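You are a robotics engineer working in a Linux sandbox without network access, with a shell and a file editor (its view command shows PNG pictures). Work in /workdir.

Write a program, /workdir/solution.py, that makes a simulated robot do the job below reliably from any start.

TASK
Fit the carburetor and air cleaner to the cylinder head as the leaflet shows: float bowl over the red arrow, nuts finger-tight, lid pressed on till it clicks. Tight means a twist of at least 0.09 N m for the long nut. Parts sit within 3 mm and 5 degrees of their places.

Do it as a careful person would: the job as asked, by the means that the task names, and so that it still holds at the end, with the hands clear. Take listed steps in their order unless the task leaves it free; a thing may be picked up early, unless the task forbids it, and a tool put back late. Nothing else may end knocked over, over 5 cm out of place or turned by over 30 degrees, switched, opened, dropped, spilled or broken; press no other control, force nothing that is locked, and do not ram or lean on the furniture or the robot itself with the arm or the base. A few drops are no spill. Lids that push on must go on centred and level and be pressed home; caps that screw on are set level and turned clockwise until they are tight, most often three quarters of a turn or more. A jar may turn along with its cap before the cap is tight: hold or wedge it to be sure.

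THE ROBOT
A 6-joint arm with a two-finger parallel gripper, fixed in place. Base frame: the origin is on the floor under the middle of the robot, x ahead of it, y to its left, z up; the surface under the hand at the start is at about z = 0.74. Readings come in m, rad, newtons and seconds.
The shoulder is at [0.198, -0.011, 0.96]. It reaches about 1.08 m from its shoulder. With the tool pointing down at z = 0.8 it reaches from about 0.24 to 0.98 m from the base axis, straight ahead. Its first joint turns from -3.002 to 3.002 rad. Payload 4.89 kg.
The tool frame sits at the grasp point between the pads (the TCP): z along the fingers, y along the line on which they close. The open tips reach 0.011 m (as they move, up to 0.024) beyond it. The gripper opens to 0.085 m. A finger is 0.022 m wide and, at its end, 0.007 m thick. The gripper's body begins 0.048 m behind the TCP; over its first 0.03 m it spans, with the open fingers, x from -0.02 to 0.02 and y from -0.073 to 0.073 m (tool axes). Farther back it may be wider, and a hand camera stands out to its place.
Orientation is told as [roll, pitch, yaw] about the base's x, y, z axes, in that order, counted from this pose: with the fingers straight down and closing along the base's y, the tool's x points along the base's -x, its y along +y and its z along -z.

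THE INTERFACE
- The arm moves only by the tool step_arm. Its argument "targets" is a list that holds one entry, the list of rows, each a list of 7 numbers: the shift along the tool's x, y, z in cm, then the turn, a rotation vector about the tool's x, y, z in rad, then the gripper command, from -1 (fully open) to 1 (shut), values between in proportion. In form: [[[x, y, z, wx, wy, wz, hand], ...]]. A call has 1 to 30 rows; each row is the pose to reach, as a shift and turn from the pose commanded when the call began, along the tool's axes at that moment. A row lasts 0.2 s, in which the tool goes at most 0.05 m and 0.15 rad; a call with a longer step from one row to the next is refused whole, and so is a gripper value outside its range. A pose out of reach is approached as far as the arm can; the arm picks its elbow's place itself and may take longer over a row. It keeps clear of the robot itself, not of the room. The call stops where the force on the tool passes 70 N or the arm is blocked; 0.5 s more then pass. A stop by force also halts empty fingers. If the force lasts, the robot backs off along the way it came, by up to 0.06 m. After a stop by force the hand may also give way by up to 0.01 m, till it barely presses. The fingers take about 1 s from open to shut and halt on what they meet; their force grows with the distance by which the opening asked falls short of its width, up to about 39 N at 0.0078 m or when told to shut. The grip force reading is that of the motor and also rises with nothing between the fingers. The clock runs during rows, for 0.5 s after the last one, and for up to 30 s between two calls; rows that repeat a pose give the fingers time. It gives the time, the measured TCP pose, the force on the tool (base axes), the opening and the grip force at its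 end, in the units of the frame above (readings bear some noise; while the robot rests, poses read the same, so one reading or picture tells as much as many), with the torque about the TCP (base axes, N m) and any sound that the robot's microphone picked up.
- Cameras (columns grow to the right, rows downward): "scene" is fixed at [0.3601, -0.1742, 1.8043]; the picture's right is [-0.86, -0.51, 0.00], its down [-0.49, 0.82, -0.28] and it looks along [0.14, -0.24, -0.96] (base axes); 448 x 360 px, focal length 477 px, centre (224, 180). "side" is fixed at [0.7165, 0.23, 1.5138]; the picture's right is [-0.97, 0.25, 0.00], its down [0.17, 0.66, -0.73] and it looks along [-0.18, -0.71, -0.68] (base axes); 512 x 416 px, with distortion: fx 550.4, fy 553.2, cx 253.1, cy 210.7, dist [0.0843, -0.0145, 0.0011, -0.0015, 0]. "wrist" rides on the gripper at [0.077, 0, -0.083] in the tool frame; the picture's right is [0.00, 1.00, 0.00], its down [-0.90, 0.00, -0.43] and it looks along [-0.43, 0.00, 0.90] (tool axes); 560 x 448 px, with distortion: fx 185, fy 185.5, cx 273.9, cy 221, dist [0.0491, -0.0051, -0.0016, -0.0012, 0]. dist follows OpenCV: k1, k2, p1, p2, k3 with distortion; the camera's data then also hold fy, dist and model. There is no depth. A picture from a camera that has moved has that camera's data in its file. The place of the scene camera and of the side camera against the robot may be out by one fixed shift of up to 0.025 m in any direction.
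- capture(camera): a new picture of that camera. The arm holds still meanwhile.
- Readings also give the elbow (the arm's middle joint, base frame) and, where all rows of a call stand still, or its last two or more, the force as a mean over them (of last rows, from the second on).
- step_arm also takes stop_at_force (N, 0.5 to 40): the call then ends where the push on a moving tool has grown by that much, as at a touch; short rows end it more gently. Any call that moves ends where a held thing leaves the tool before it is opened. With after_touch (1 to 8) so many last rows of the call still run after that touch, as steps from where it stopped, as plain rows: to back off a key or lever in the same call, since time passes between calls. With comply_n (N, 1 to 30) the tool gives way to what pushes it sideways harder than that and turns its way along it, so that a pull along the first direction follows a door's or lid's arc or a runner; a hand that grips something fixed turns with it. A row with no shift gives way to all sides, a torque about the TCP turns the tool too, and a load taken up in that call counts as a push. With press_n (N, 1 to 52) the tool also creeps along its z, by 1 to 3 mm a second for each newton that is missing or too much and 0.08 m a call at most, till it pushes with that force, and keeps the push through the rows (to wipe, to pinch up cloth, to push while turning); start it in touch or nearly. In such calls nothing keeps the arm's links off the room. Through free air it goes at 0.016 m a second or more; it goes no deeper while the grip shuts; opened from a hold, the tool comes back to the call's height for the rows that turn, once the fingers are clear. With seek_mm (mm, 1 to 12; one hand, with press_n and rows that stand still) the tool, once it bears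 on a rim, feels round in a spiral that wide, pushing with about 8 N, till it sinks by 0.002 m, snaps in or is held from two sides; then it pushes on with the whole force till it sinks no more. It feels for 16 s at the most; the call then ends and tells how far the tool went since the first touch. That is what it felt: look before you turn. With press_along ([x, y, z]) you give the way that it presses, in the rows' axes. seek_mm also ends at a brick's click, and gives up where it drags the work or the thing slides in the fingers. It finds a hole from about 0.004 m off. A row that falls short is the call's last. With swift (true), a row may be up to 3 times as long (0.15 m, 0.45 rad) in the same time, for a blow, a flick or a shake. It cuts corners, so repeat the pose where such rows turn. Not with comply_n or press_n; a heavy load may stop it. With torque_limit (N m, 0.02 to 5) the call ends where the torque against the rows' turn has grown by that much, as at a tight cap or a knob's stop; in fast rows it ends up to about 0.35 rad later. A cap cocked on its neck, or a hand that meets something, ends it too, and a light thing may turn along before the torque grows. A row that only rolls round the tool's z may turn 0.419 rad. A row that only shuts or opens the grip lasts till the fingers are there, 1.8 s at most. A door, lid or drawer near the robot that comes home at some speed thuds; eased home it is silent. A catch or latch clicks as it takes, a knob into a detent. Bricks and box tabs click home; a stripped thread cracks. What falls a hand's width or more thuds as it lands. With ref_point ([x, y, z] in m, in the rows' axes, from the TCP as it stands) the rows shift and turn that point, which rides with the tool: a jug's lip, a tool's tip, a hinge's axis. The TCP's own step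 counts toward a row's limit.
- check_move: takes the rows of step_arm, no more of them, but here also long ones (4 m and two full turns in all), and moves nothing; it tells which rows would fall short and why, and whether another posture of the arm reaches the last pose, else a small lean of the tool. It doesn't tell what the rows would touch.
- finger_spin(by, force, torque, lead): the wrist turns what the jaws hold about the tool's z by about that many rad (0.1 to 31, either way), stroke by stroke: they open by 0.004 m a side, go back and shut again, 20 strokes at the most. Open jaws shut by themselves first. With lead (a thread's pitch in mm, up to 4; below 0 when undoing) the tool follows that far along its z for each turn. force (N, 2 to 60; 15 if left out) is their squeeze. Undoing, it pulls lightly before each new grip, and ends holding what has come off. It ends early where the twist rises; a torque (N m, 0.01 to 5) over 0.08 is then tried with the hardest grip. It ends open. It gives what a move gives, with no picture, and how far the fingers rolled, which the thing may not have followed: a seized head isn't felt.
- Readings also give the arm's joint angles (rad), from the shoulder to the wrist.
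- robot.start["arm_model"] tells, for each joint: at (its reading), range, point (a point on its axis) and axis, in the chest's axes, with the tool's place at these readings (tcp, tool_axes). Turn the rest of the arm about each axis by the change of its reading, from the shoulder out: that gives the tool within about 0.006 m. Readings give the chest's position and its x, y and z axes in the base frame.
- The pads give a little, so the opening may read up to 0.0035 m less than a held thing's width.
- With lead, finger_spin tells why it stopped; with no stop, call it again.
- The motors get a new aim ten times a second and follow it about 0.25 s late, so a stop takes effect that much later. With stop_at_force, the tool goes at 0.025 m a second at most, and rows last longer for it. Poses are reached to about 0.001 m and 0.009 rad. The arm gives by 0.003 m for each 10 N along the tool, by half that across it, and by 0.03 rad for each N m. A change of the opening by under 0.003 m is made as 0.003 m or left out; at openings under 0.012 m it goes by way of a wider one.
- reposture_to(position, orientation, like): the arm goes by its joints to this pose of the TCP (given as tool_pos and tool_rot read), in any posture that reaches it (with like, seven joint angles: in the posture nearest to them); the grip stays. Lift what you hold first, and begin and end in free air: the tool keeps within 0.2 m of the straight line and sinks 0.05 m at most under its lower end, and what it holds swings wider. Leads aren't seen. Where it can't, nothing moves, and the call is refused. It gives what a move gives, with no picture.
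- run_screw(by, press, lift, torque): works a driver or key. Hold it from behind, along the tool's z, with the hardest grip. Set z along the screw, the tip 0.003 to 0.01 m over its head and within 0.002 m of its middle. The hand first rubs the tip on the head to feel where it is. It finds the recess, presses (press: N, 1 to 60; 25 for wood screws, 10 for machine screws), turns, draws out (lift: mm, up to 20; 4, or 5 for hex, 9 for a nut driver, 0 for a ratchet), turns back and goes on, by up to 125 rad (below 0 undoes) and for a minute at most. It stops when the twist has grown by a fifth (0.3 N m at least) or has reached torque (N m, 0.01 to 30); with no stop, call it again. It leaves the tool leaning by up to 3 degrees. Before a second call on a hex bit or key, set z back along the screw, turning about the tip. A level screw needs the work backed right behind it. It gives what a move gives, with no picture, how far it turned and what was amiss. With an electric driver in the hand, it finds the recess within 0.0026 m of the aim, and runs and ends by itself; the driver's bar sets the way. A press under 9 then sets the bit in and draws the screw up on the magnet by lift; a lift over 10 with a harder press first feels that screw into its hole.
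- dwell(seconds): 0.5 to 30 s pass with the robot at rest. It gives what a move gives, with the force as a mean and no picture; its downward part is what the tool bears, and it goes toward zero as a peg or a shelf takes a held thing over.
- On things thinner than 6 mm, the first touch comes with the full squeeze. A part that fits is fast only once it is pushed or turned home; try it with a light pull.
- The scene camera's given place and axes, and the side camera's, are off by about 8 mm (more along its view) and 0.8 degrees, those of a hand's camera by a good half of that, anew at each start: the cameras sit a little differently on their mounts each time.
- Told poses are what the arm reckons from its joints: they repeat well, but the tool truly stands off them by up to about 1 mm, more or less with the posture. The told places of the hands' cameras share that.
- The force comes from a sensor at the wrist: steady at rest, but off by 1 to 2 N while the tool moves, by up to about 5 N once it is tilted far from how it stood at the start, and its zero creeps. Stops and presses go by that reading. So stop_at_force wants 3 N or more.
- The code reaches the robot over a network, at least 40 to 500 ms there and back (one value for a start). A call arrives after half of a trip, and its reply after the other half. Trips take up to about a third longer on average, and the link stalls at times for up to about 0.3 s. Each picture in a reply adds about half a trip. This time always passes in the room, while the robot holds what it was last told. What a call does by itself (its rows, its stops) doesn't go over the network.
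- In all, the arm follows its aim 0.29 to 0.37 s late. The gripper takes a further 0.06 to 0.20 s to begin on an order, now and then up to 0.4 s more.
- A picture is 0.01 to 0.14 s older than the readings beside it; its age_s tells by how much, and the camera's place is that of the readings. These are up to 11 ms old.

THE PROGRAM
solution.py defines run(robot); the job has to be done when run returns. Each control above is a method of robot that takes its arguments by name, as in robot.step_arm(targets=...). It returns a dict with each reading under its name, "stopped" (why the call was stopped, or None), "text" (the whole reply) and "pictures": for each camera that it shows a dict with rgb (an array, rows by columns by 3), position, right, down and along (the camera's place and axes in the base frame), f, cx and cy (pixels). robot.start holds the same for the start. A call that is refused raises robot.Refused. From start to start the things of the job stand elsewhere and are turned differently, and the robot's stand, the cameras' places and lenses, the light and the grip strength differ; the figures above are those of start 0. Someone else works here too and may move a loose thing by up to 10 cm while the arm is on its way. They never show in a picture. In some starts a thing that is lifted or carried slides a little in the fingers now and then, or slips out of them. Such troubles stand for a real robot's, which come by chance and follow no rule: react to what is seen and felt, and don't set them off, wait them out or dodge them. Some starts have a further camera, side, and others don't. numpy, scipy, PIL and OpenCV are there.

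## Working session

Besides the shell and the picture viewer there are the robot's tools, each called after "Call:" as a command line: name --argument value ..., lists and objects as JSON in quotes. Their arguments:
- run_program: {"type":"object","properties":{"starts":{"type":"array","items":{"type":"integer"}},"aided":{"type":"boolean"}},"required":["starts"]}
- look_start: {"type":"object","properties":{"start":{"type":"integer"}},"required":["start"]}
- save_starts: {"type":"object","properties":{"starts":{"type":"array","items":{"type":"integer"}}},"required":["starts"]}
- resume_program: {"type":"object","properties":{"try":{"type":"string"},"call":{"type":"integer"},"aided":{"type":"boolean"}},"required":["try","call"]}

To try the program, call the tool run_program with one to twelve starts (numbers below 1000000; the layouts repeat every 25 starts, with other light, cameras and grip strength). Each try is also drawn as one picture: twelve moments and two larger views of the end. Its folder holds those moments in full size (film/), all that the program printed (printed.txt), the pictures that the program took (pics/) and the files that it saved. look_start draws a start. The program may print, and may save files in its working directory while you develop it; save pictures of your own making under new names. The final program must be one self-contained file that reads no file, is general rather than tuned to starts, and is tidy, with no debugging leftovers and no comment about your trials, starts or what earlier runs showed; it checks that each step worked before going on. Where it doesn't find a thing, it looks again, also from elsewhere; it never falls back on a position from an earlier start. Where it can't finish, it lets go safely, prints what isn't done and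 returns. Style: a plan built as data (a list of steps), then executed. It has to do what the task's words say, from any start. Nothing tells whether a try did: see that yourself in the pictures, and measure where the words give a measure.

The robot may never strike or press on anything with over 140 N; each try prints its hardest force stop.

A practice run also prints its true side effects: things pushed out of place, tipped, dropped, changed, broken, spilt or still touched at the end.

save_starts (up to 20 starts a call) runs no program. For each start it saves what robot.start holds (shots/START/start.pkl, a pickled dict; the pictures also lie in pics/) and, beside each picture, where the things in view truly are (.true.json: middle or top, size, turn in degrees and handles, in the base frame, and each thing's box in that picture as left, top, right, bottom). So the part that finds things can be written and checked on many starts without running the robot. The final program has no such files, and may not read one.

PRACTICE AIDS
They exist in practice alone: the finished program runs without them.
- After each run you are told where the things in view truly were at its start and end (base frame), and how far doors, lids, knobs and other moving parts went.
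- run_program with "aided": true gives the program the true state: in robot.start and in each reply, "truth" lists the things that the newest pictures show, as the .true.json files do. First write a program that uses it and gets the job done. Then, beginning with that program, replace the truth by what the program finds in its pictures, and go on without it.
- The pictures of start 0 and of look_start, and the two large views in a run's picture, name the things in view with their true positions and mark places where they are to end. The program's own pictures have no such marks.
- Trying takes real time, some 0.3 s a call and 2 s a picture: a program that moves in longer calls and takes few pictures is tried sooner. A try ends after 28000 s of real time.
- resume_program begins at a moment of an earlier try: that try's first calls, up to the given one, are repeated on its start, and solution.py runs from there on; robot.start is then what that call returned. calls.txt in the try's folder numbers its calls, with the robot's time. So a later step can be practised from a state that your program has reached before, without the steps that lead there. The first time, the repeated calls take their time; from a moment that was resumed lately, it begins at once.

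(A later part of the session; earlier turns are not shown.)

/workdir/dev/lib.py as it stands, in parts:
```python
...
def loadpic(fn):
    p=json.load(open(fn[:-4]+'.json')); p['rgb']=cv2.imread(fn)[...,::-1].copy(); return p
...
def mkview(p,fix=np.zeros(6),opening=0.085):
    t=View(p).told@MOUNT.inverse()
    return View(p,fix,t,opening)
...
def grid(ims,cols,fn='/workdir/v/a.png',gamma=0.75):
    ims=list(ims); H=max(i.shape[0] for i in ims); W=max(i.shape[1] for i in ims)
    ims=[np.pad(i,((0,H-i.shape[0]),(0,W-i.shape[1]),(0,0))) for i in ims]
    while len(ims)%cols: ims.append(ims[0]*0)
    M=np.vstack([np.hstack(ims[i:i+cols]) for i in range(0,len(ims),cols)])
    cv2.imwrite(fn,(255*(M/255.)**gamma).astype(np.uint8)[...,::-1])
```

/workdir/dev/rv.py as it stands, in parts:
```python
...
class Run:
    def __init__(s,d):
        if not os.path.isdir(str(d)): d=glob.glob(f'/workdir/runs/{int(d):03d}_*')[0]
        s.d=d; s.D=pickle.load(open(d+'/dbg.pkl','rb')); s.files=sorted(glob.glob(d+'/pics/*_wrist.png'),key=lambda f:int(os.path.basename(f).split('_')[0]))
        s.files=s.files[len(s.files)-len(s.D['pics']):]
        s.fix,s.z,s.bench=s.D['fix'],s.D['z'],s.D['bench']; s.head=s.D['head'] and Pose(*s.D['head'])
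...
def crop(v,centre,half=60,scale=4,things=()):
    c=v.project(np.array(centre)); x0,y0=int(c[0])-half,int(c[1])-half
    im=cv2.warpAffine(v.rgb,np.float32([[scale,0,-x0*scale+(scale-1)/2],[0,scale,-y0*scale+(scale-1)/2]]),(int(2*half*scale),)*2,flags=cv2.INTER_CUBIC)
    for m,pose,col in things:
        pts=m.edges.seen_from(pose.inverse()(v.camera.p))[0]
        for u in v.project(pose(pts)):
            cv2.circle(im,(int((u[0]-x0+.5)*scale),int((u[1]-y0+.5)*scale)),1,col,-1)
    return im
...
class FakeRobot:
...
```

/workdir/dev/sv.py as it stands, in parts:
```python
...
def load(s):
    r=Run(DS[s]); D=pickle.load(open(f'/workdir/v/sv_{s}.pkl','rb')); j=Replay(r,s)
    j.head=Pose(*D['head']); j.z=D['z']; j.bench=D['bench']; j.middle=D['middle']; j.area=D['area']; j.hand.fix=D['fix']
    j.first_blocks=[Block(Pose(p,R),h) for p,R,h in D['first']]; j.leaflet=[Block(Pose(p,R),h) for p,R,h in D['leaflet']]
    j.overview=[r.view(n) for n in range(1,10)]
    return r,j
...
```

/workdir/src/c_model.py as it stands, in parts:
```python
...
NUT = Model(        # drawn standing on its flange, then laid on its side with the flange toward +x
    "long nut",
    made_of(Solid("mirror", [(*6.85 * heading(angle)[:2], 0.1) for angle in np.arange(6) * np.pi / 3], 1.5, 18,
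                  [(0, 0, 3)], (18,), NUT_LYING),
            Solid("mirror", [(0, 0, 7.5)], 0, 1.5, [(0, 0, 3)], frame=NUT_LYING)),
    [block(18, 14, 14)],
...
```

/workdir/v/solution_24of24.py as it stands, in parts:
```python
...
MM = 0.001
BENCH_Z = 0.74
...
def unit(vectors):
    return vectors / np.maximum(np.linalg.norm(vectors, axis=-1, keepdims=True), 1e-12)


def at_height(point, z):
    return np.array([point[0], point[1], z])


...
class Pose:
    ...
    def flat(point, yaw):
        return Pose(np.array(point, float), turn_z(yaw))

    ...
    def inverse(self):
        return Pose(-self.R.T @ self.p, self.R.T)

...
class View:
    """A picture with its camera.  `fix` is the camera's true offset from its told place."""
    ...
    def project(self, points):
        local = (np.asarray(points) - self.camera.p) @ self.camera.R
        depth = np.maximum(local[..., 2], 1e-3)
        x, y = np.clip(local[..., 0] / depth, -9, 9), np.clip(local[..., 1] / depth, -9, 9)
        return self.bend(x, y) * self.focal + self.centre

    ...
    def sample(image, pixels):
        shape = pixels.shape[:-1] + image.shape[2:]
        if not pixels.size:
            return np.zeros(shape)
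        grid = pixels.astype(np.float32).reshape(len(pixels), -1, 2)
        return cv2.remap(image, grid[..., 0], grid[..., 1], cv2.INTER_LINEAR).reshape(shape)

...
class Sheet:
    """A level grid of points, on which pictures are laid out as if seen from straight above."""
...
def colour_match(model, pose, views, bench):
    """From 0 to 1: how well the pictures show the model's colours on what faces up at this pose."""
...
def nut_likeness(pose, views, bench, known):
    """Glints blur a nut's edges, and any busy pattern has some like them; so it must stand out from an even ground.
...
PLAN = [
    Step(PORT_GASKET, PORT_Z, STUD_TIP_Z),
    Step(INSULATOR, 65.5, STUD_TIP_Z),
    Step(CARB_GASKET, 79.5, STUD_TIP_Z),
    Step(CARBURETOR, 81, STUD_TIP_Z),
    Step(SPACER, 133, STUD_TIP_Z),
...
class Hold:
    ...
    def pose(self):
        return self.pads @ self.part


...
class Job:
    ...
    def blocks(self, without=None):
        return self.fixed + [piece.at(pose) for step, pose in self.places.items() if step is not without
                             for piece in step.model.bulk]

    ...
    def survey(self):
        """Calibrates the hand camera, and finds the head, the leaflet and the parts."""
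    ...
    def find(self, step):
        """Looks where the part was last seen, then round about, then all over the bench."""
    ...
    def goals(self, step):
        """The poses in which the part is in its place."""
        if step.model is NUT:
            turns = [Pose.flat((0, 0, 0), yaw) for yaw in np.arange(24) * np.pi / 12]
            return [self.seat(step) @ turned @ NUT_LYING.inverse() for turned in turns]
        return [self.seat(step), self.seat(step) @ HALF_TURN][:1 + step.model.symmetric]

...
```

View /workdir/v/b.png

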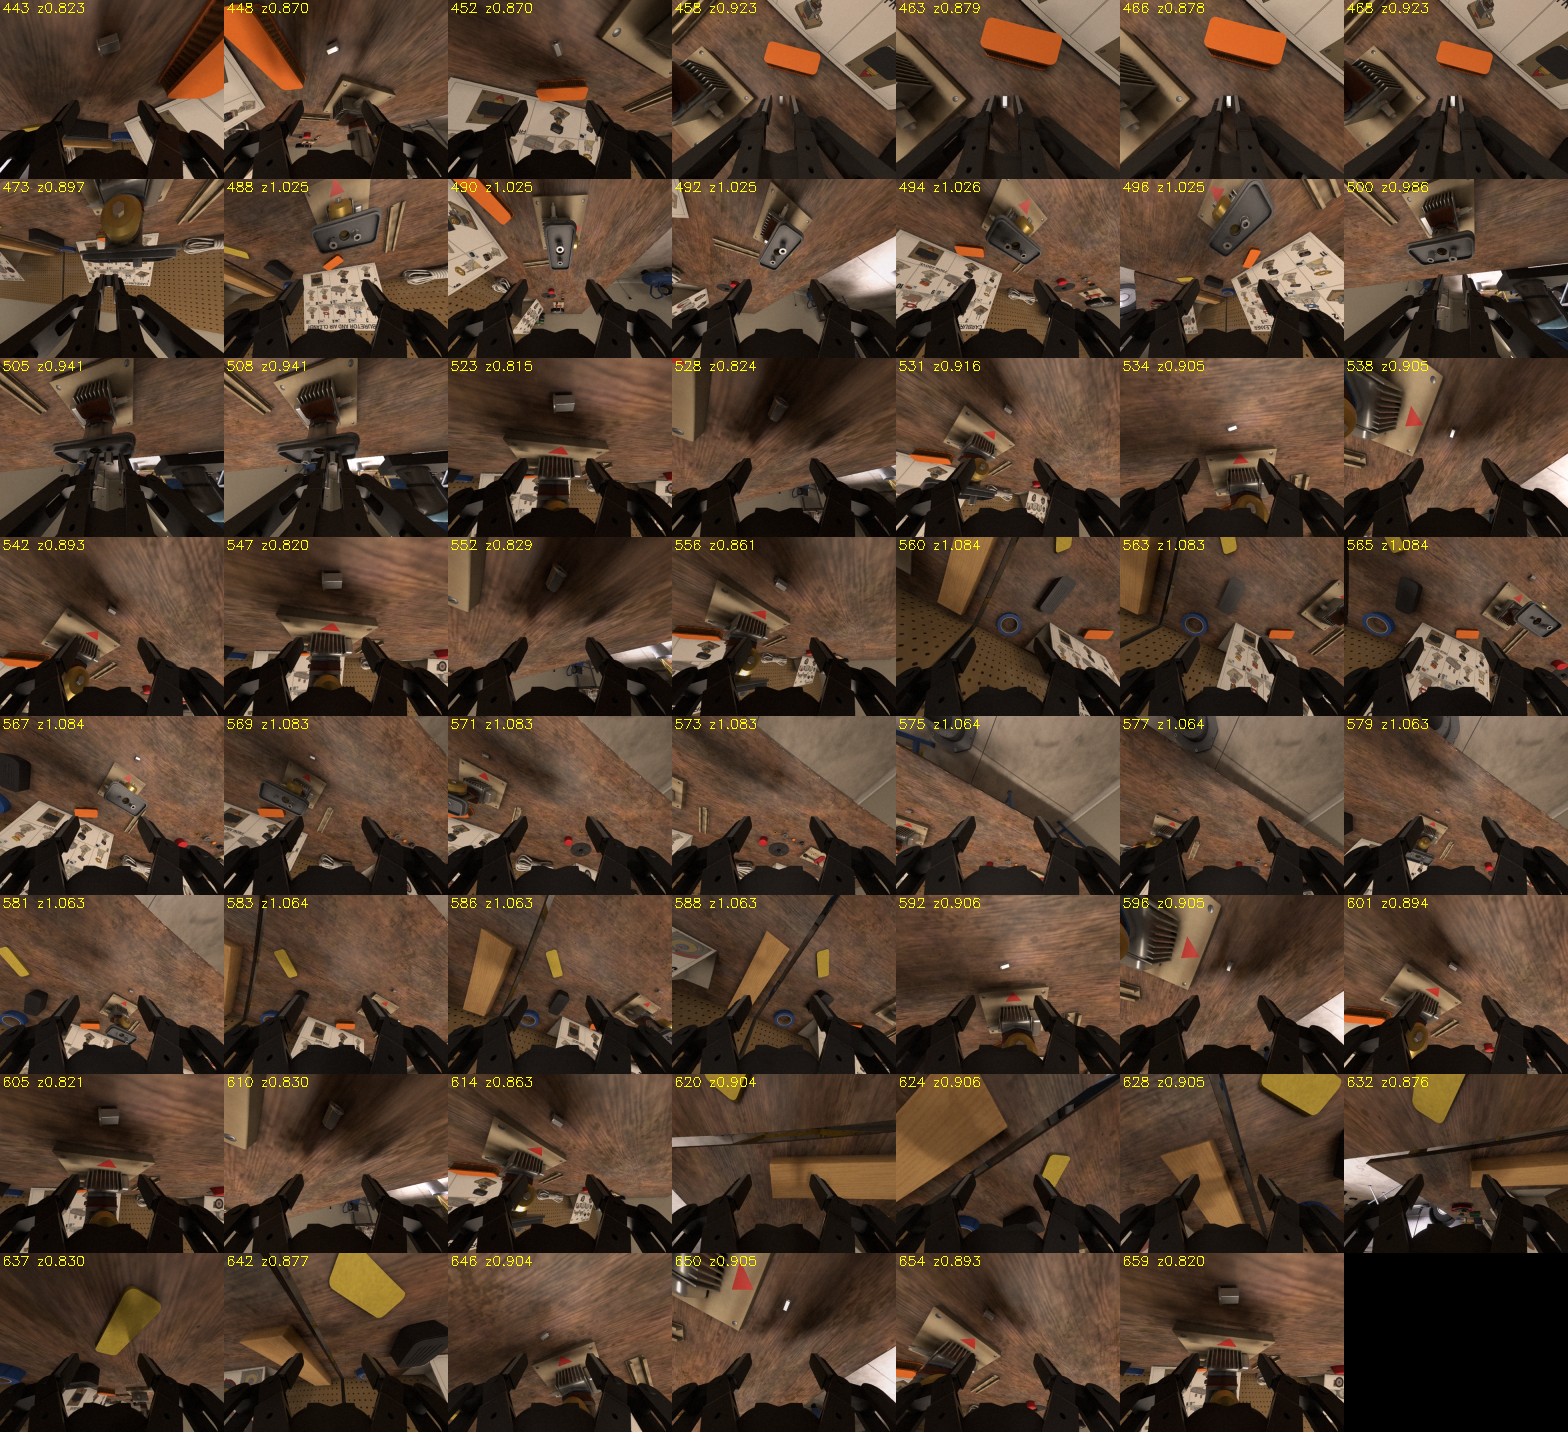

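View /workdir/v/a.png

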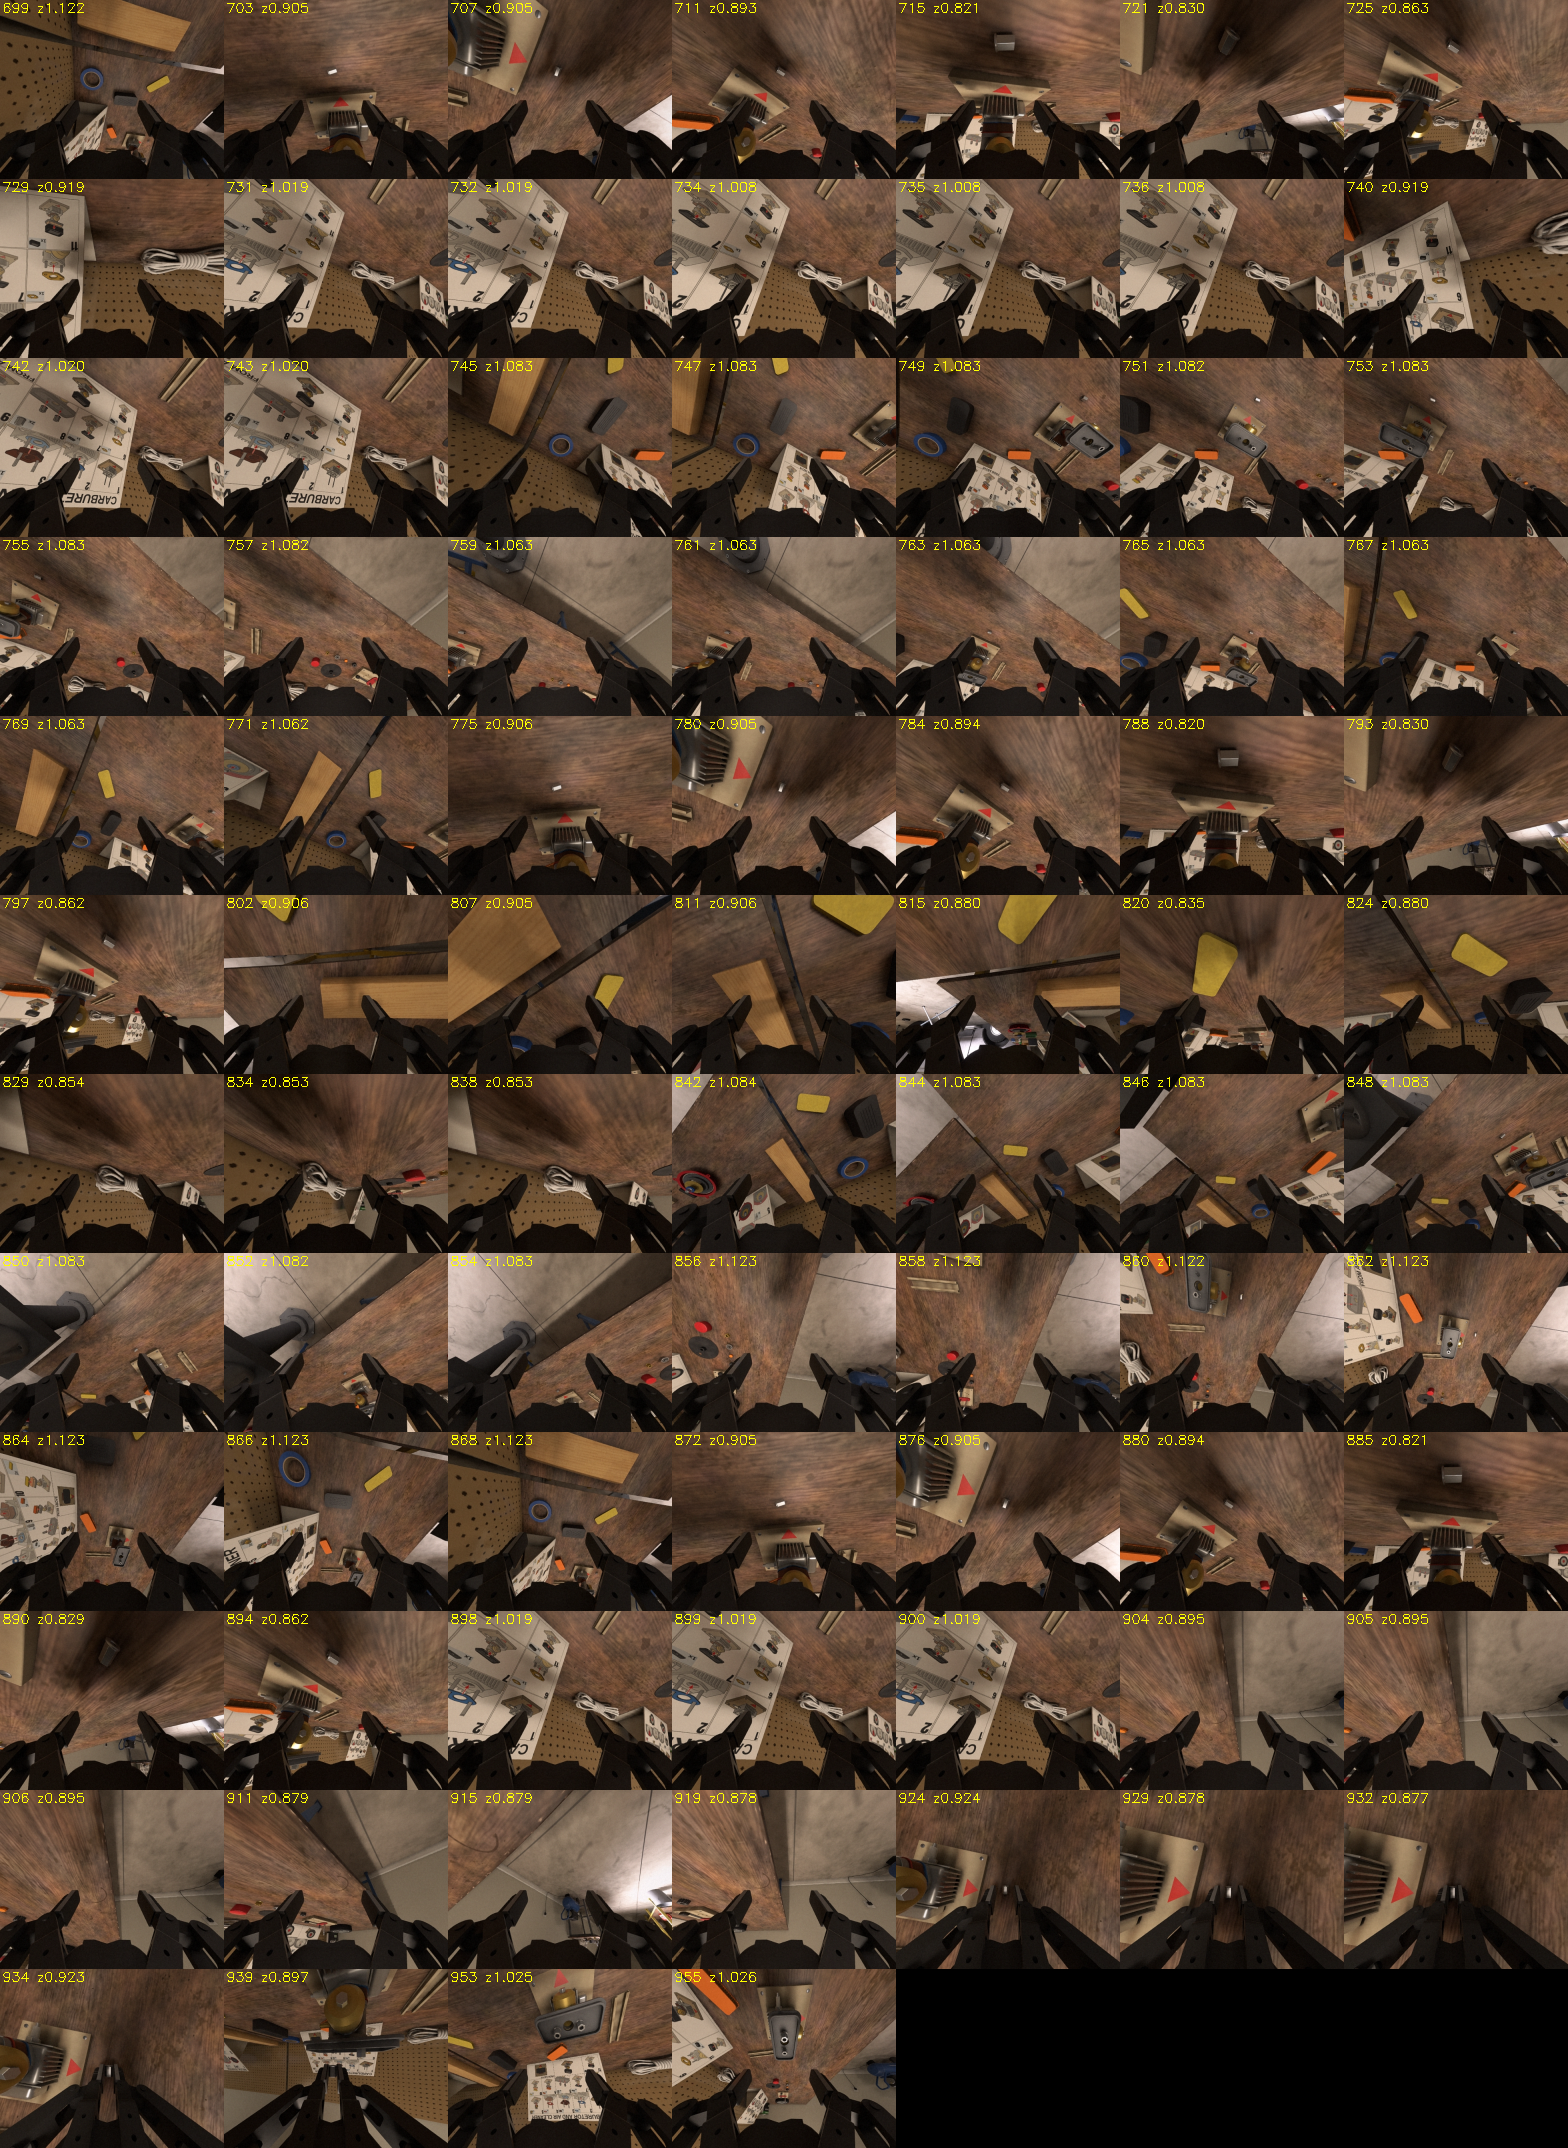

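```bash
cd /workdir && ls -t dev | head -40 | tr '\n' ' '; cat dev/lib.py; ls -d runs/*/pics | wc -l; ls -d runs/*/pics | cut -d/ -f2 | tr '\n' ' '; ls v | tr '\n' ' '; ls shots | wc -l
```

```text
sheet.py t46.py x_touch.py t45.py t44.py mkresume.py t43.py t42.py x_self.py t41.py t40.py t39.py t38.py t37.py t36.py t35.py t34.py t33.py t32.py t31.py t30.py t29.py t28.py ed4.py t27.py dbg.py plan.py ed3.py t26.py t25.py ed2.py ed1.py t24.py t23.py sv.py t22.py t21.py t20.py t13.py log.sh import glob,json,pickle,sys,time,os
src=''.join(open(f).read() for f in sorted(glob.glob('/workdir/src/*.py')))
exec(compile(src,'all','exec'))
np.set_printoptions(precision=4,suppress=True,linewidth=200)
def truth(s):
    T={}
    for c in ['scene','wrist','side']:
        for t in json.load(open(f'/workdir/shots/{s%25}/pics/000_{c}.true.json'))['things']:
            T[(t['name'],tuple(t['centre']))]=t
    return list(T.values())
def loadpic(fn):
    p=json.load(open(fn[:-4]+'.json')); p['rgb']=cv2.imread(fn)[...,::-1].copy(); return p
_d=pickle.load(open('/workdir/shots/0/start.pkl','rb'))
_M=View(_d['pictures']['wrist']).told
_m=_d['arm_model']
MOUNT=Pose(np.array(_d['tool_pos']),DOWN_AXES).inverse()@_M
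def mkview(p,fix=np.zeros(6),opening=0.085):
    t=View(p).told@MOUNT.inverse()
    return View(p,fix,t,opening)
def loadrun(d,cam='wrist'): return [loadpic(f) for f in sorted(glob.glob(d+f'/pics/*_{cam}.png'))]
def grid(ims,cols,fn='/workdir/v/a.png',gamma=0.75):
    ims=list(ims); H=max(i.shape[0] for i in ims); W=max(i.shape[1] for i in ims)
    ims=[np.pad(i,((0,H-i.shape[0]),(0,W-i.shape[1]),(0,0))) for i in ims]
    while len(ims)%cols: ims.append(ims[0]*0)
    M=np.vstack([np.hstack(ims[i:i+cols]) for i in range(0,len(ims),cols)])
    cv2.imwrite(fn,(255*(M/255.)**gamma).astype(np.uint8)[...,::-1])
29
002_start1 065_start512 065_start513 065_start514 065_start515 065_start516 065_start517 065_start518 065_start519 065_start520 065_start521 065_start522 065_start523 066_start522 067_start522 068_start522 069_start415 070_start1013 070_start1014 070_start1015 070_start1016 070_start1017 070_start1018 070_start1019 070_start1020 070_start1021 070_start1022 070_start1023 070_start1024 a.png b.png ds.pkl m0.png m1.png nuts.pkl nuts2.pkl plan_after.txt plan_before.txt res.py self.pkl solution_070.py solution_24of24.py st_050_start7.pkl st_051_start15.pkl st_051_start16.pkl st_051_start17.pkl st_053_start2.pkl st_053_start24.pkl st_055_start206.pkl st_055_start208.pkl st_055_start213.pkl st_055_start219.pkl st_055_start5.pkl st_056_start213.pkl st_056_start301.pkl st_057_start306.pkl st_057_start308.pkl st_057_start322.pkl sv_0.pkl sv_1.pkl sv_11.pkl sv_12.pkl sv_13.pkl sv_14.pkl sv_15.pkl sv_16.pkl sv_17.pkl sv_18.pkl sv_19.pkl sv_2.pkl sv_20.pkl sv_21.pkl sv_22.pkl sv_23.pkl sv_24.pkl sv_4.pkl sv_7.pkl sv_9.pkl 25
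```

```bash
cd /workdir && ls -la v/nuts*.pkl v/ds.pkl; grep -l "nuts2.pkl\|nuts.pkl" dev/*.py; for f in $(grep -l "nuts2.pkl" dev/*.py); do echo "## $f"; cat $f; done | head -90; cat runs/070_start1016/pics/523_wrist.json | tr -d ' \n'; ls runs/070_start1016/pics | head -12
```

```text
-rw-r--r-- 1 agent agent     610 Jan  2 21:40 v/ds.pkl
-rw-r--r-- 1 agent agent   74682 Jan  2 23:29 v/nuts.pkl
-rw-r--r-- 1 agent agent 2032253 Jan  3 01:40 v/nuts2.pkl
dev/t30.py
dev/t31.py
dev/t39.py
dev/t40.py
## dev/t39.py
exec(open('/workdir/dev/rv.py').read())
import re
from multiprocessing import Pool
def sights(d):
    for l in open(d+'/dbg.txt'):
        m=re.search(r'p(\d+)\] spot long nut 3 (FALLEN)? ?\((.*?)\) \[(.*?)\] (\S+) w.*TRUE \((.*?)\)',l)
        if not m: continue
        n=int(m[1]); pose=Pose(np.array(m[3].split(),float)*MM,Rotation.from_euler('xyz',np.array(m[4].split(),float),degrees=True).as_matrix()); T=np.array(m[6].split(),float)*MM
        err=np.linalg.norm(pose(NUT.centre)-T)
        if np.linalg.norm(pose.p)<.1 or .006<err<.02: continue
        yield n,pose,err<=.006,float(m[5])
def state(d):
    fn=f'/workdir/v/st_{d.split("/")[-1]}.pkl'
    if not os.path.exists(fn):
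        r=Run(d); j=Replay(r,int(d.split('start')[1])); j.survey()
        for s in PLAN[:6]: j.places[s]=j.goals(s)[0]
        for s in PLAN[6:8]: j.places.pop(s,None)
        pickle.dump(([(b.pose.p,b.pose.R,b.half) for b in j.blocks()],j.foreign.gaps,j.middle),open(fn,'wb'))
    B,g,mid=pickle.load(open(fn,'rb')); f=Region.__new__(Region); f.sheet=Sheet(mid,.6,.9,.004,bearing(mid)); f.gaps=g
    return [Block(Pose(p,R),h) for p,R,h in B],f
def one(d):
    r=Run(d); S=list(sights(d)); out=[]
    base=[nut_likeness(p,[r.view(k) for k in range(n-2,n+1)],r.bench) for n,p,_,_ in S]
    if all(t and b>.5 for (n,p,t,_),b in zip(S,base)): return [(d[-8:],n,t,b,None) for (n,p,t,_),b in zip(S,base)]
    blocks,foreign=state(d)
    for (n,p,t,_),b in zip(S,base):
        V=[r.view(k) for k in range(n-2,n+1)]
        g=at_height(p(NUT.centre),p(NUT.corners)[:,2].min())
        around=g+[q*heading(a) for q,a in product((.019,.023),np.arange(36)*np.pi/18)]
        per=[]
        for v in V:
            pts,pix,ac,cl=nearest_edges(NUT.edges,p,v,2.5)
            if len(pts)<5: continue
            pm=v.focal[0]*MM/v.camera.inverse()(p.p)[2]
            sh=np.mean(cl*(np.abs(np.sum((v.project(p(pts))-pix)*ac,1))<max(.8,.7*pm)))
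            px=v.project(around); ok=v.sees(px); col=tint(v.sample(v.log,px))-r.bench
            ray=around+unit(v.camera.p-around)*np.arange(.005,.08,.006)[:,None,None]
            clear=gap(blocks,ray).min(0)
            inner=NUT.patches[0]; q=inner.points[(inner.normals@p.R.T)@unit(v.camera.p-g)>.3]
            ic=tint(v.sample(v.log,v.project(p(q))))-r.bench
            per.append((sh,pm,ok,col,clear,ic))
        out.append((d[-8:],n,t,b,dict(per=per,cm=colour_match(NUT,p,V,r.bench),gap=float(gap(blocks,p(NUT.centre))),fg=float(foreign.distance(g)),p=p(NUT.centre))))
    return out
if __name__=='__main__':
    with Pool(2) as p: R=sum(p.map(one,sorted(glob.glob('/workdir/runs/05[0-9]*')),1),[])
    pickle.dump(R,open('/workdir/v/nuts2.pkl','wb')); print(len(R),sum(x[4] is not None for x in R))
## dev/t40.py
import pickle,numpy as np
R=[x for x in pickle.load(open('/workdir/v/nuts2.pkl','rb')) if x[4] and x[4]['per']]
def score(D,margin,inner=0):
    sh,ev,st=[],[],[]
    for s,pm,ok,col,clear,ic in D['per']:
        k=ok&(clear>margin); sh.append(s)
        if k.sum()>9:
            c=col[k]; m=np.median(c,0); ev.append(np.mean(np.all(np.abs(c-m)<(.35,.06,.06),1)))
            st.append(np.mean(np.any(np.abs(ic-m)>(.35,.08,.08),1)))
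    e=np.mean(ev) if ev else 0.
    return np.mean(sh)*e*np.sqrt(D['cm'])*(np.mean(st)**inner if st else 1),e,np.mean(st) if st else 0
for name,f in (('plain',lambda D:score(D,-1)),('masked 1mm',lambda D:score(D,.001)),('masked 3mm',lambda D:score(D,.003)),('masked3+inner',lambda D:score(D,.003,1))):
    print(name)
    for close in (1,0):
        X=[(round(float(f(x[4])[0]),2),x[0][-3:],x[1],round(float(f(x[4])[1]),1),round(float(f(x[4])[2]),1),int(x[4]['gap']*1000),x[2]) for x in R if (np.mean([p[1] for p in x[4]['per']])>1.35)==close and x[4]['gap']>0 and x[4]['fg']>0 or (x[2] and (np.mean([p[1] for p in x[4]['per']])>1.35)==close)]
        T=sorted(x[:6] for x in X if x[6]); F=sorted(x[:6] for x in X if not x[6])
        print('  close' if close else '  wide',len(T),len(F),'T',T[:6],'\n      F',F[-5:])
{"position":[0.3903,0.3735,0.8147],"right":[-0.1888,0.982,-0.0006],"down":[0.4953,0.0958,0.8635],"along":[0.848,0.1628,-0.5044],"f":185.0,"cx":273.9,"cy":221.0,"fy":185.5,"dist":[0.0491,-0.0051,-0.0016,-0.0012,0],"model":"radial","age_s":0.018}000_scene.json
000_scene.png
000_side.json
000_side.png
000_wrist.json
000_wrist.png
002_wrist.json
002_wrist.png
005_wrist.json
005_wrist.png
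007_wrist.json
007_wrist.png
```

```bash
cd /workdir && cat > dev/rv2.py <<'E'
# replay helpers for runs of the final program (no dbg.pkl)
exec(open('/workdir/dev/rv.py').read())
class Run2:
    def __init__(s,name):
        s.name=name; s.d='/workdir/runs/'+name; s.start=int(name.split('start')[1])
        s.files={int(os.path.basename(f).split('_')[0]):f for f in glob.glob(s.d+'/pics/*_wrist.png')}
        s.ns=sorted(s.files)[1:]
    def view(s,n,opening=0.085): return mkview(loadpic(s.files[n]),s.job.hand.fix,opening)
    def feed(s,n): s.k=s.ns.index(n)
    def make(s):
        j=s.job=Job(FakeRobot(pickle.load(open(f'/workdir/shots/{s.start%25}/start.pkl','rb'))))
        sc=json.load(open(s.d+'/pics/000_scene.json')); a=np.array(sc['along'])
        j.middle=sc['position']+a*(BENCH_Z-sc['position'][2])/a[2]; s.k=0
        def look():
            v=s.view(s.ns[s.k]); s.k+=1; j.hand.pose=v.tool; return v
        j.hand.look=look; j.travel=lambda *a,**k:None
        fn=f'/workdir/v/s2_{s.name}.pkl'
        if not os.path.exists(fn):
            j.survey()
            pickle.dump(dict(fix=j.hand.fix,places={PLAN.index(k):v for k,v in j.places.items()},**{k:getattr(j,k) for k in ('z','bench','head','fixed','leaflet','area','foreign')}),open(fn,'wb'))
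        D=pickle.load(open(fn,'rb')); j.hand.fix=D.pop('fix'); j.places={PLAN[k]:v for k,v in D.pop('places').items()}; j.__dict__.update(D)
        for st in PLAN[:6]: j.places[st]=j.goals(st)[0]; j.done.append(st)
        return j
E
cat > dev/t47.py <<'E'
exec(open('/workdir/dev/rv2.py').read())
r=Run2('070_start1016'); j=r.make(); print(j.bench,j.z,j.head.p)
j.places[PLAN[6]]=j.goals(PLAN[6])[0]; st=PLAN[7]
def eul(p): return np.degrees(Rotation.from_matrix(p.R).as_euler('xyz')).round()
_s=Job.sight; ims=[]
def sight(j,step,v,*a,**k):
    R=_s(j,step,v,*a,**k); x=R[0]
    print(r.ns[r.k-1],'F' if step in j.fallen else ' ',x.pose(NUT.centre),eul(x.pose),f'{x.like:.2f} w{x.weight:.1f} cm{colour_match(NUT,x.pose,v,j.bench):.2f}',[round(float(nut_likeness(x.pose,[w],j.bench,j.blocks(step))),2) for w in v],flush=True)
    ims.extend(crop(w,x.pose(NUT.centre),32,3,[(NUT,x.pose,(0,255,0))][:k]) for w in v for k in (0,1))
    return R
Job.sight=sight
r.feed(443); j.find(st)
j.places[st]=Pose.flat((.462,.385,j.z),0); r.feed(523); j.find(st)
grid(ims[:48],6,gamma=.55)
E
export OMP_NUM_THREADS=1 OPENBLAS_NUM_THREADS=1; time python3 dev/t47.py
```

```text
[ 4.4747  0.2604 -0.2298] 0.7405395518082599 [0.5658 0.4004 0.7398]
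452   [0.671  0.2805 0.747 ] [ 0. -0. 45.] 0.57 w12.4 cm0.99 [0.54, 0.49, 0.46]
531   [0.4381 0.3891 0.7464] [  0.  -0. -79.] 0.33 w14.6 cm0.97 [0.26, 0.21, 0.38]
542 F [0.4374 0.389  0.7461] [ 58.   1. -76.] 0.37 w12.4 cm0.81 [0.46, 0.23, 0.44]
556 F [0.4382 0.3889 0.7469] [  3.  -1. -79.] 0.37 w15.9 cm0.94 [0.24, 0.27, 0.43]
601 F [0.4378 0.3889 0.7467] [ -1.  -0. -78.] 0.45 w15.2 cm0.95 [0.52, 0.31, 0.43]
614 F [0.4382 0.389  0.7468] [  2.  -0. -78.] 0.37 w14.7 cm0.92 [0.22, 0.32, 0.45]
628 F [ 0.5625 -0.1424  0.7465] [10. -5. 86.] 0.27 w6.2 cm0.86 [0.31, 0.3, 0.19]
642 F [ 0.4785 -0.1658  0.7601] [   6.    9. -176.] 0.24 w9.1 cm0.97 [0.24, 0.0, 0.0]
654 F [0.438  0.3888 0.7466] [ -1.  -1. -78.] 0.52 w15.9 cm0.97 [0.42, 0.46, 0.53]
668 F [0.438  0.3888 0.747 ] [  2.   0. -79.] 0.40 w16.0 cm0.96 [0.23, 0.31, 0.5]
711 F [0.4377 0.3888 0.7466] [ -3.  -1. -78.] 0.41 w14.9 cm0.94 [0.53, 0.29, 0.37]
725 F [0.4381 0.3888 0.747 ] [  2.   0. -79.] 0.39 w16.1 cm0.97 [0.28, 0.29, 0.41]
732 F [0.8619 0.5379 0.7557] [-20.   1.  15.] 0.38 w10.3 cm1.00 [0.08, 0.53, 0.54]
736 F [0.936  0.4867 0.7587] [ 41.   2. -86.] 0.64 w17.5 cm0.98 [0.62, 0.65, 0.66]
real	6m32.838s
user	6m30.055s
sys	0m1.342s
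```

View /workdir/v/a.png

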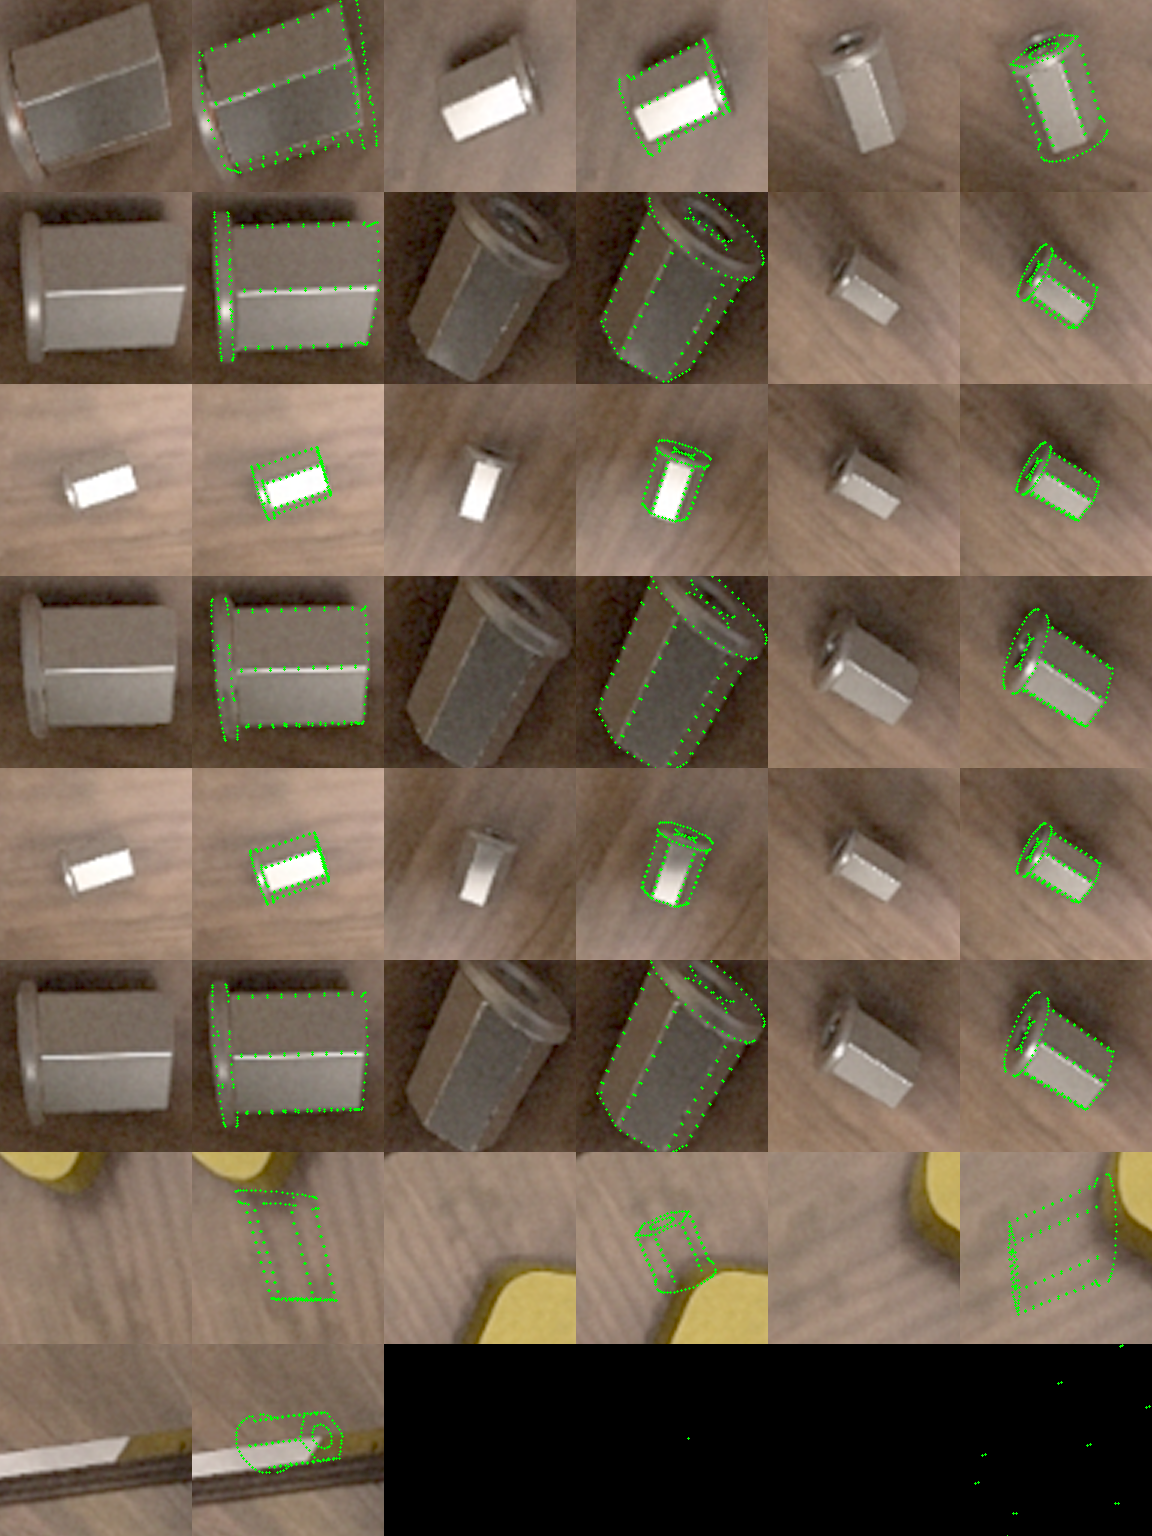

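```bash
cd /workdir && cat > dev/t48.py <<'E'
exec(open('/workdir/dev/rv2.py').read())
from multiprocessing import Pool
def one(name):
    r=Run2(name); j=r.make(); out=[]; st=PLAN[6]
    for s in PLAN[6:8]: j.places.pop(s,None)
    def hit(n):
        t=View(dict(json.load(open(r.files[n][:-4]+'.json')),rgb=np.zeros((9,9,3),np.uint8))).told; tool=t@MOUNT.inverse(); d=tool.R[:,2]
        return t.p+d*(j.z+.003-t.p[2])/d[2],t.p
    H=[hit(n) for n in r.ns]; i=50
    while i<len(H)-2:
        P=np.array([h[0] for h in H[i:i+3]]); C=np.array([h[1] for h in H[i:i+3]])
        if np.ptp(P,axis=0).max()<.008 and np.ptp(C[:,:2],axis=0).max()>.01 and C[:,2].min()<.9:
            ns=r.ns[i:i+3]; V=[r.view(n) for n in ns]; mid=at_height(P.mean(0),j.z)
            j.fallen.discard(st); S=j.sight(st,V,Sheet(mid,.09,.09,.001))
            out.append(dict(run=name,ns=ns,mid=mid,pose=S[0].pose,like=S[0].like,w=S[0].weight)); i+=3
            print(name,ns,S[0].pose.p.round(3),round(np.degrees(S[0].pose.yaw)),f'{S[0].like:.2f}',flush=True)
        else: i+=1
    return out
if __name__=='__main__':
    names=[d.split('/')[-1] for d in sorted(glob.glob('/workdir/runs/065_*')+glob.glob('/workdir/runs/070_*'))]
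    with Pool(2) as p: R=sum(p.map(one,names,1),[])
    pickle.dump(R,open('/workdir/v/nuts3.pkl','wb')); print(len(R))
E
export OMP_NUM_THREADS=1 OPENBLAS_NUM_THREADS=1; time python3 dev/t48.py 2>&1 | sort | sed 's/0[67][05]_start//'
```

```text
Still running in the background as job /tmp/bash_jobs.1000/d87c3ad01b42 (pid 4850).
```

```bash
cd /workdir && cat /tmp/bash_jobs.1000/d87c3ad01b42/stdout | awk '{print $1,$2,$(NF-4),$(NF-3),$(NF-1),$NF}' | tr -d '[,' | paste - - - ; cat > dev/t49.py <<'E'
exec(open('/workdir/dev/rv2.py').read())
R=pickle.load(open('/workdir/v/nuts3.pkl','rb')); ims=[]
for i,e in enumerate(R):
    r=Run2(e['run']); j=r.make(); V=[r.view(n) for n in e['ns']]; p=e['pose']
    def q(v):
        d=v.camera.p-p.p; return np.linalg.norm(np.cross(unit(d),p.R[:,0]))**2/np.linalg.norm(d)
    v=max(V,key=q); g=np.stack(np.meshgrid(np.linspace(-14,14,130),np.linspace(-12,12,112)),-1)*MM
    c=p(NUT.centre); y=unit(np.cross(v.camera.p-c,p.R[:,0]))
    im=v.sample(v.rgb,v.project(c+g[...,:1]*p.R[:,0]+g[...,1:]*y)).astype(float); im=np.clip(im*110/np.median(im),0,255).astype(np.uint8)
    cv2.putText(im,f"{i} {e['like']:.2f}",(2,12),0,.42,(0,255,0),1); ims.append(im)
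grid(ims,11,gamma=.8)
E
python3 dev/t49.py
```

```text
512 360 -0.703 0.74 33 0.73	512 385 0.354 -0.641 -123 0.56	512 411 -0.795 0.74 31 0.62
512 478 -0.64 0.74 -121 0.59	513 396 0.431 -0.541 20 0.60	513 464 -0.425 0.74 -105 0.58
513 484 0.302 -0.488 -107 0.58	514 367 0.654 0.069 23 0.56	514 437 -0.039 0.74 -110 0.49
515 427 -0.773 0.74 16 0.52	515 493 -0.574 0.74 -47 0.66	515 526 -0.586 0.74 -15 0.70
516 563 0.549 0.115 131 0.41	516 631 0.278 0.74 -135 0.51	517 341 -0.743 0.74 158 0.70
517 379 -0.685 0.74 4 0.68	517 447 -0.575 0.74 -49 0.56	518 345 -0.017 0.74 17 0.61
518 416 -0.115 0.74 -8 0.76	519 596 0.393 -0.269 15 0.70	519 687 0.651 -0.522 50 0.64
520 332 -0.517 0.74 34 0.68	520 400 -0.774 0.74 95 0.71	520 438 -0.723 0.74 64 0.61
521 334 0.536 -0.387 116 0.72	521 404 0.722 -0.614 -65 0.70	522 417 0.413 -0.434 72 0.74
522 507 0.461 -0.477 153 0.72	523 512 0.437 -0.359 158 0.64	523 578 -0.511 0.74 -149 0.57
1013 505 -0.541 0.74 20 0.51	1013 574 -0.425 0.74 -105 0.59	1014 446 0.655 0.067 23 0.58
1014 516 0.784 -0.039 75 0.70	1015 362 0.356 -0.773 -167 0.49	1015 430 -0.573 0.74 -47 0.71
1015 463 0.471 -0.567 -15 0.71	1016 375 0.55 0.116 132 0.46	1016 443 0.279 0.74 -135 0.60
1016 523 0.438 0.389 -79 0.34	1016 547 0.389 0.74 -79 0.40	1016 605 0.389 0.74 -78 0.36
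1016 632 -0.111 0.74 -78 0.24	1016 659 0.389 0.74 -79 0.39	1016 715 0.389 0.74 -79 0.40
1016 788 0.389 0.74 -79 0.37	1016 815 0.452 -0.173 176 0.18	1016 885 0.389 0.74 -79 0.36
1016 911 0.179 0.893 -90 0.27	1017 378 0.596 -0.743 158 0.62	1017 415 -0.684 0.74 -172 0.46
1017 482 0.855 -0.576 -48 0.53	1018 328 -0.017 0.74 17 0.61	1018 364 0.016 0.74 128 0.57
1018 431 -0.114 0.74 -8 0.68	1019 340 0.394 -0.269 14 0.60	1019 409 -0.522 0.74 49 0.67
1020 355 0.329 -0.516 34 0.80	1020 432 0.566 -0.774 94 0.70	1020 452 0.523 -0.853 76 0.74
1020 488 0.469 -0.729 45 0.82	1021 337 0.536 -0.386 117 0.68	1021 406 0.721 -0.612 -65 0.64
1022 341 -0.478 0.74 154 0.55	1022 408 -0.477 0.74 153 0.61	1023 351 -0.358 0.74 158 0.64
1023 419 -0.51 0.74 -149 0.63	1024 358 -0.227 0.74 32 0.66	1024 425 -0.524 0.74 106 0.68
1024 461 0.665 -0.411 108 0.59		awk: cmd. line:1: (FILENAME=- FNR=71) fatal: attempt to access field -3
/workdir/dev/t49.py:9: RuntimeWarning: invalid value encountered in divide
  im=v.sample(v.rgb,v.project(c+g[...,:1]*p.R[:,0]+g[...,1:]*y)).astype(float); im=np.clip(im*110/np.median(im),0,255).astype(np.uint8)
/workdir/dev/t49.py:9: RuntimeWarning: invalid value encountered in cast
  im=v.sample(v.rgb,v.project(c+g[...,:1]*p.R[:,0]+g[...,1:]*y)).astype(float); im=np.clip(im*110/np.median(im),0,255).astype(np.uint8)
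/workdir/dev/t49.py:9: RuntimeWarning: divide by zero encountered in divide
  im=v.sample(v.rgb,v.project(c+g[...,:1]*p.R[:,0]+g[...,1:]*y)).astype(float); im=np.clip(im*110/np.median(im),0,255).astype(np.uint8)
```

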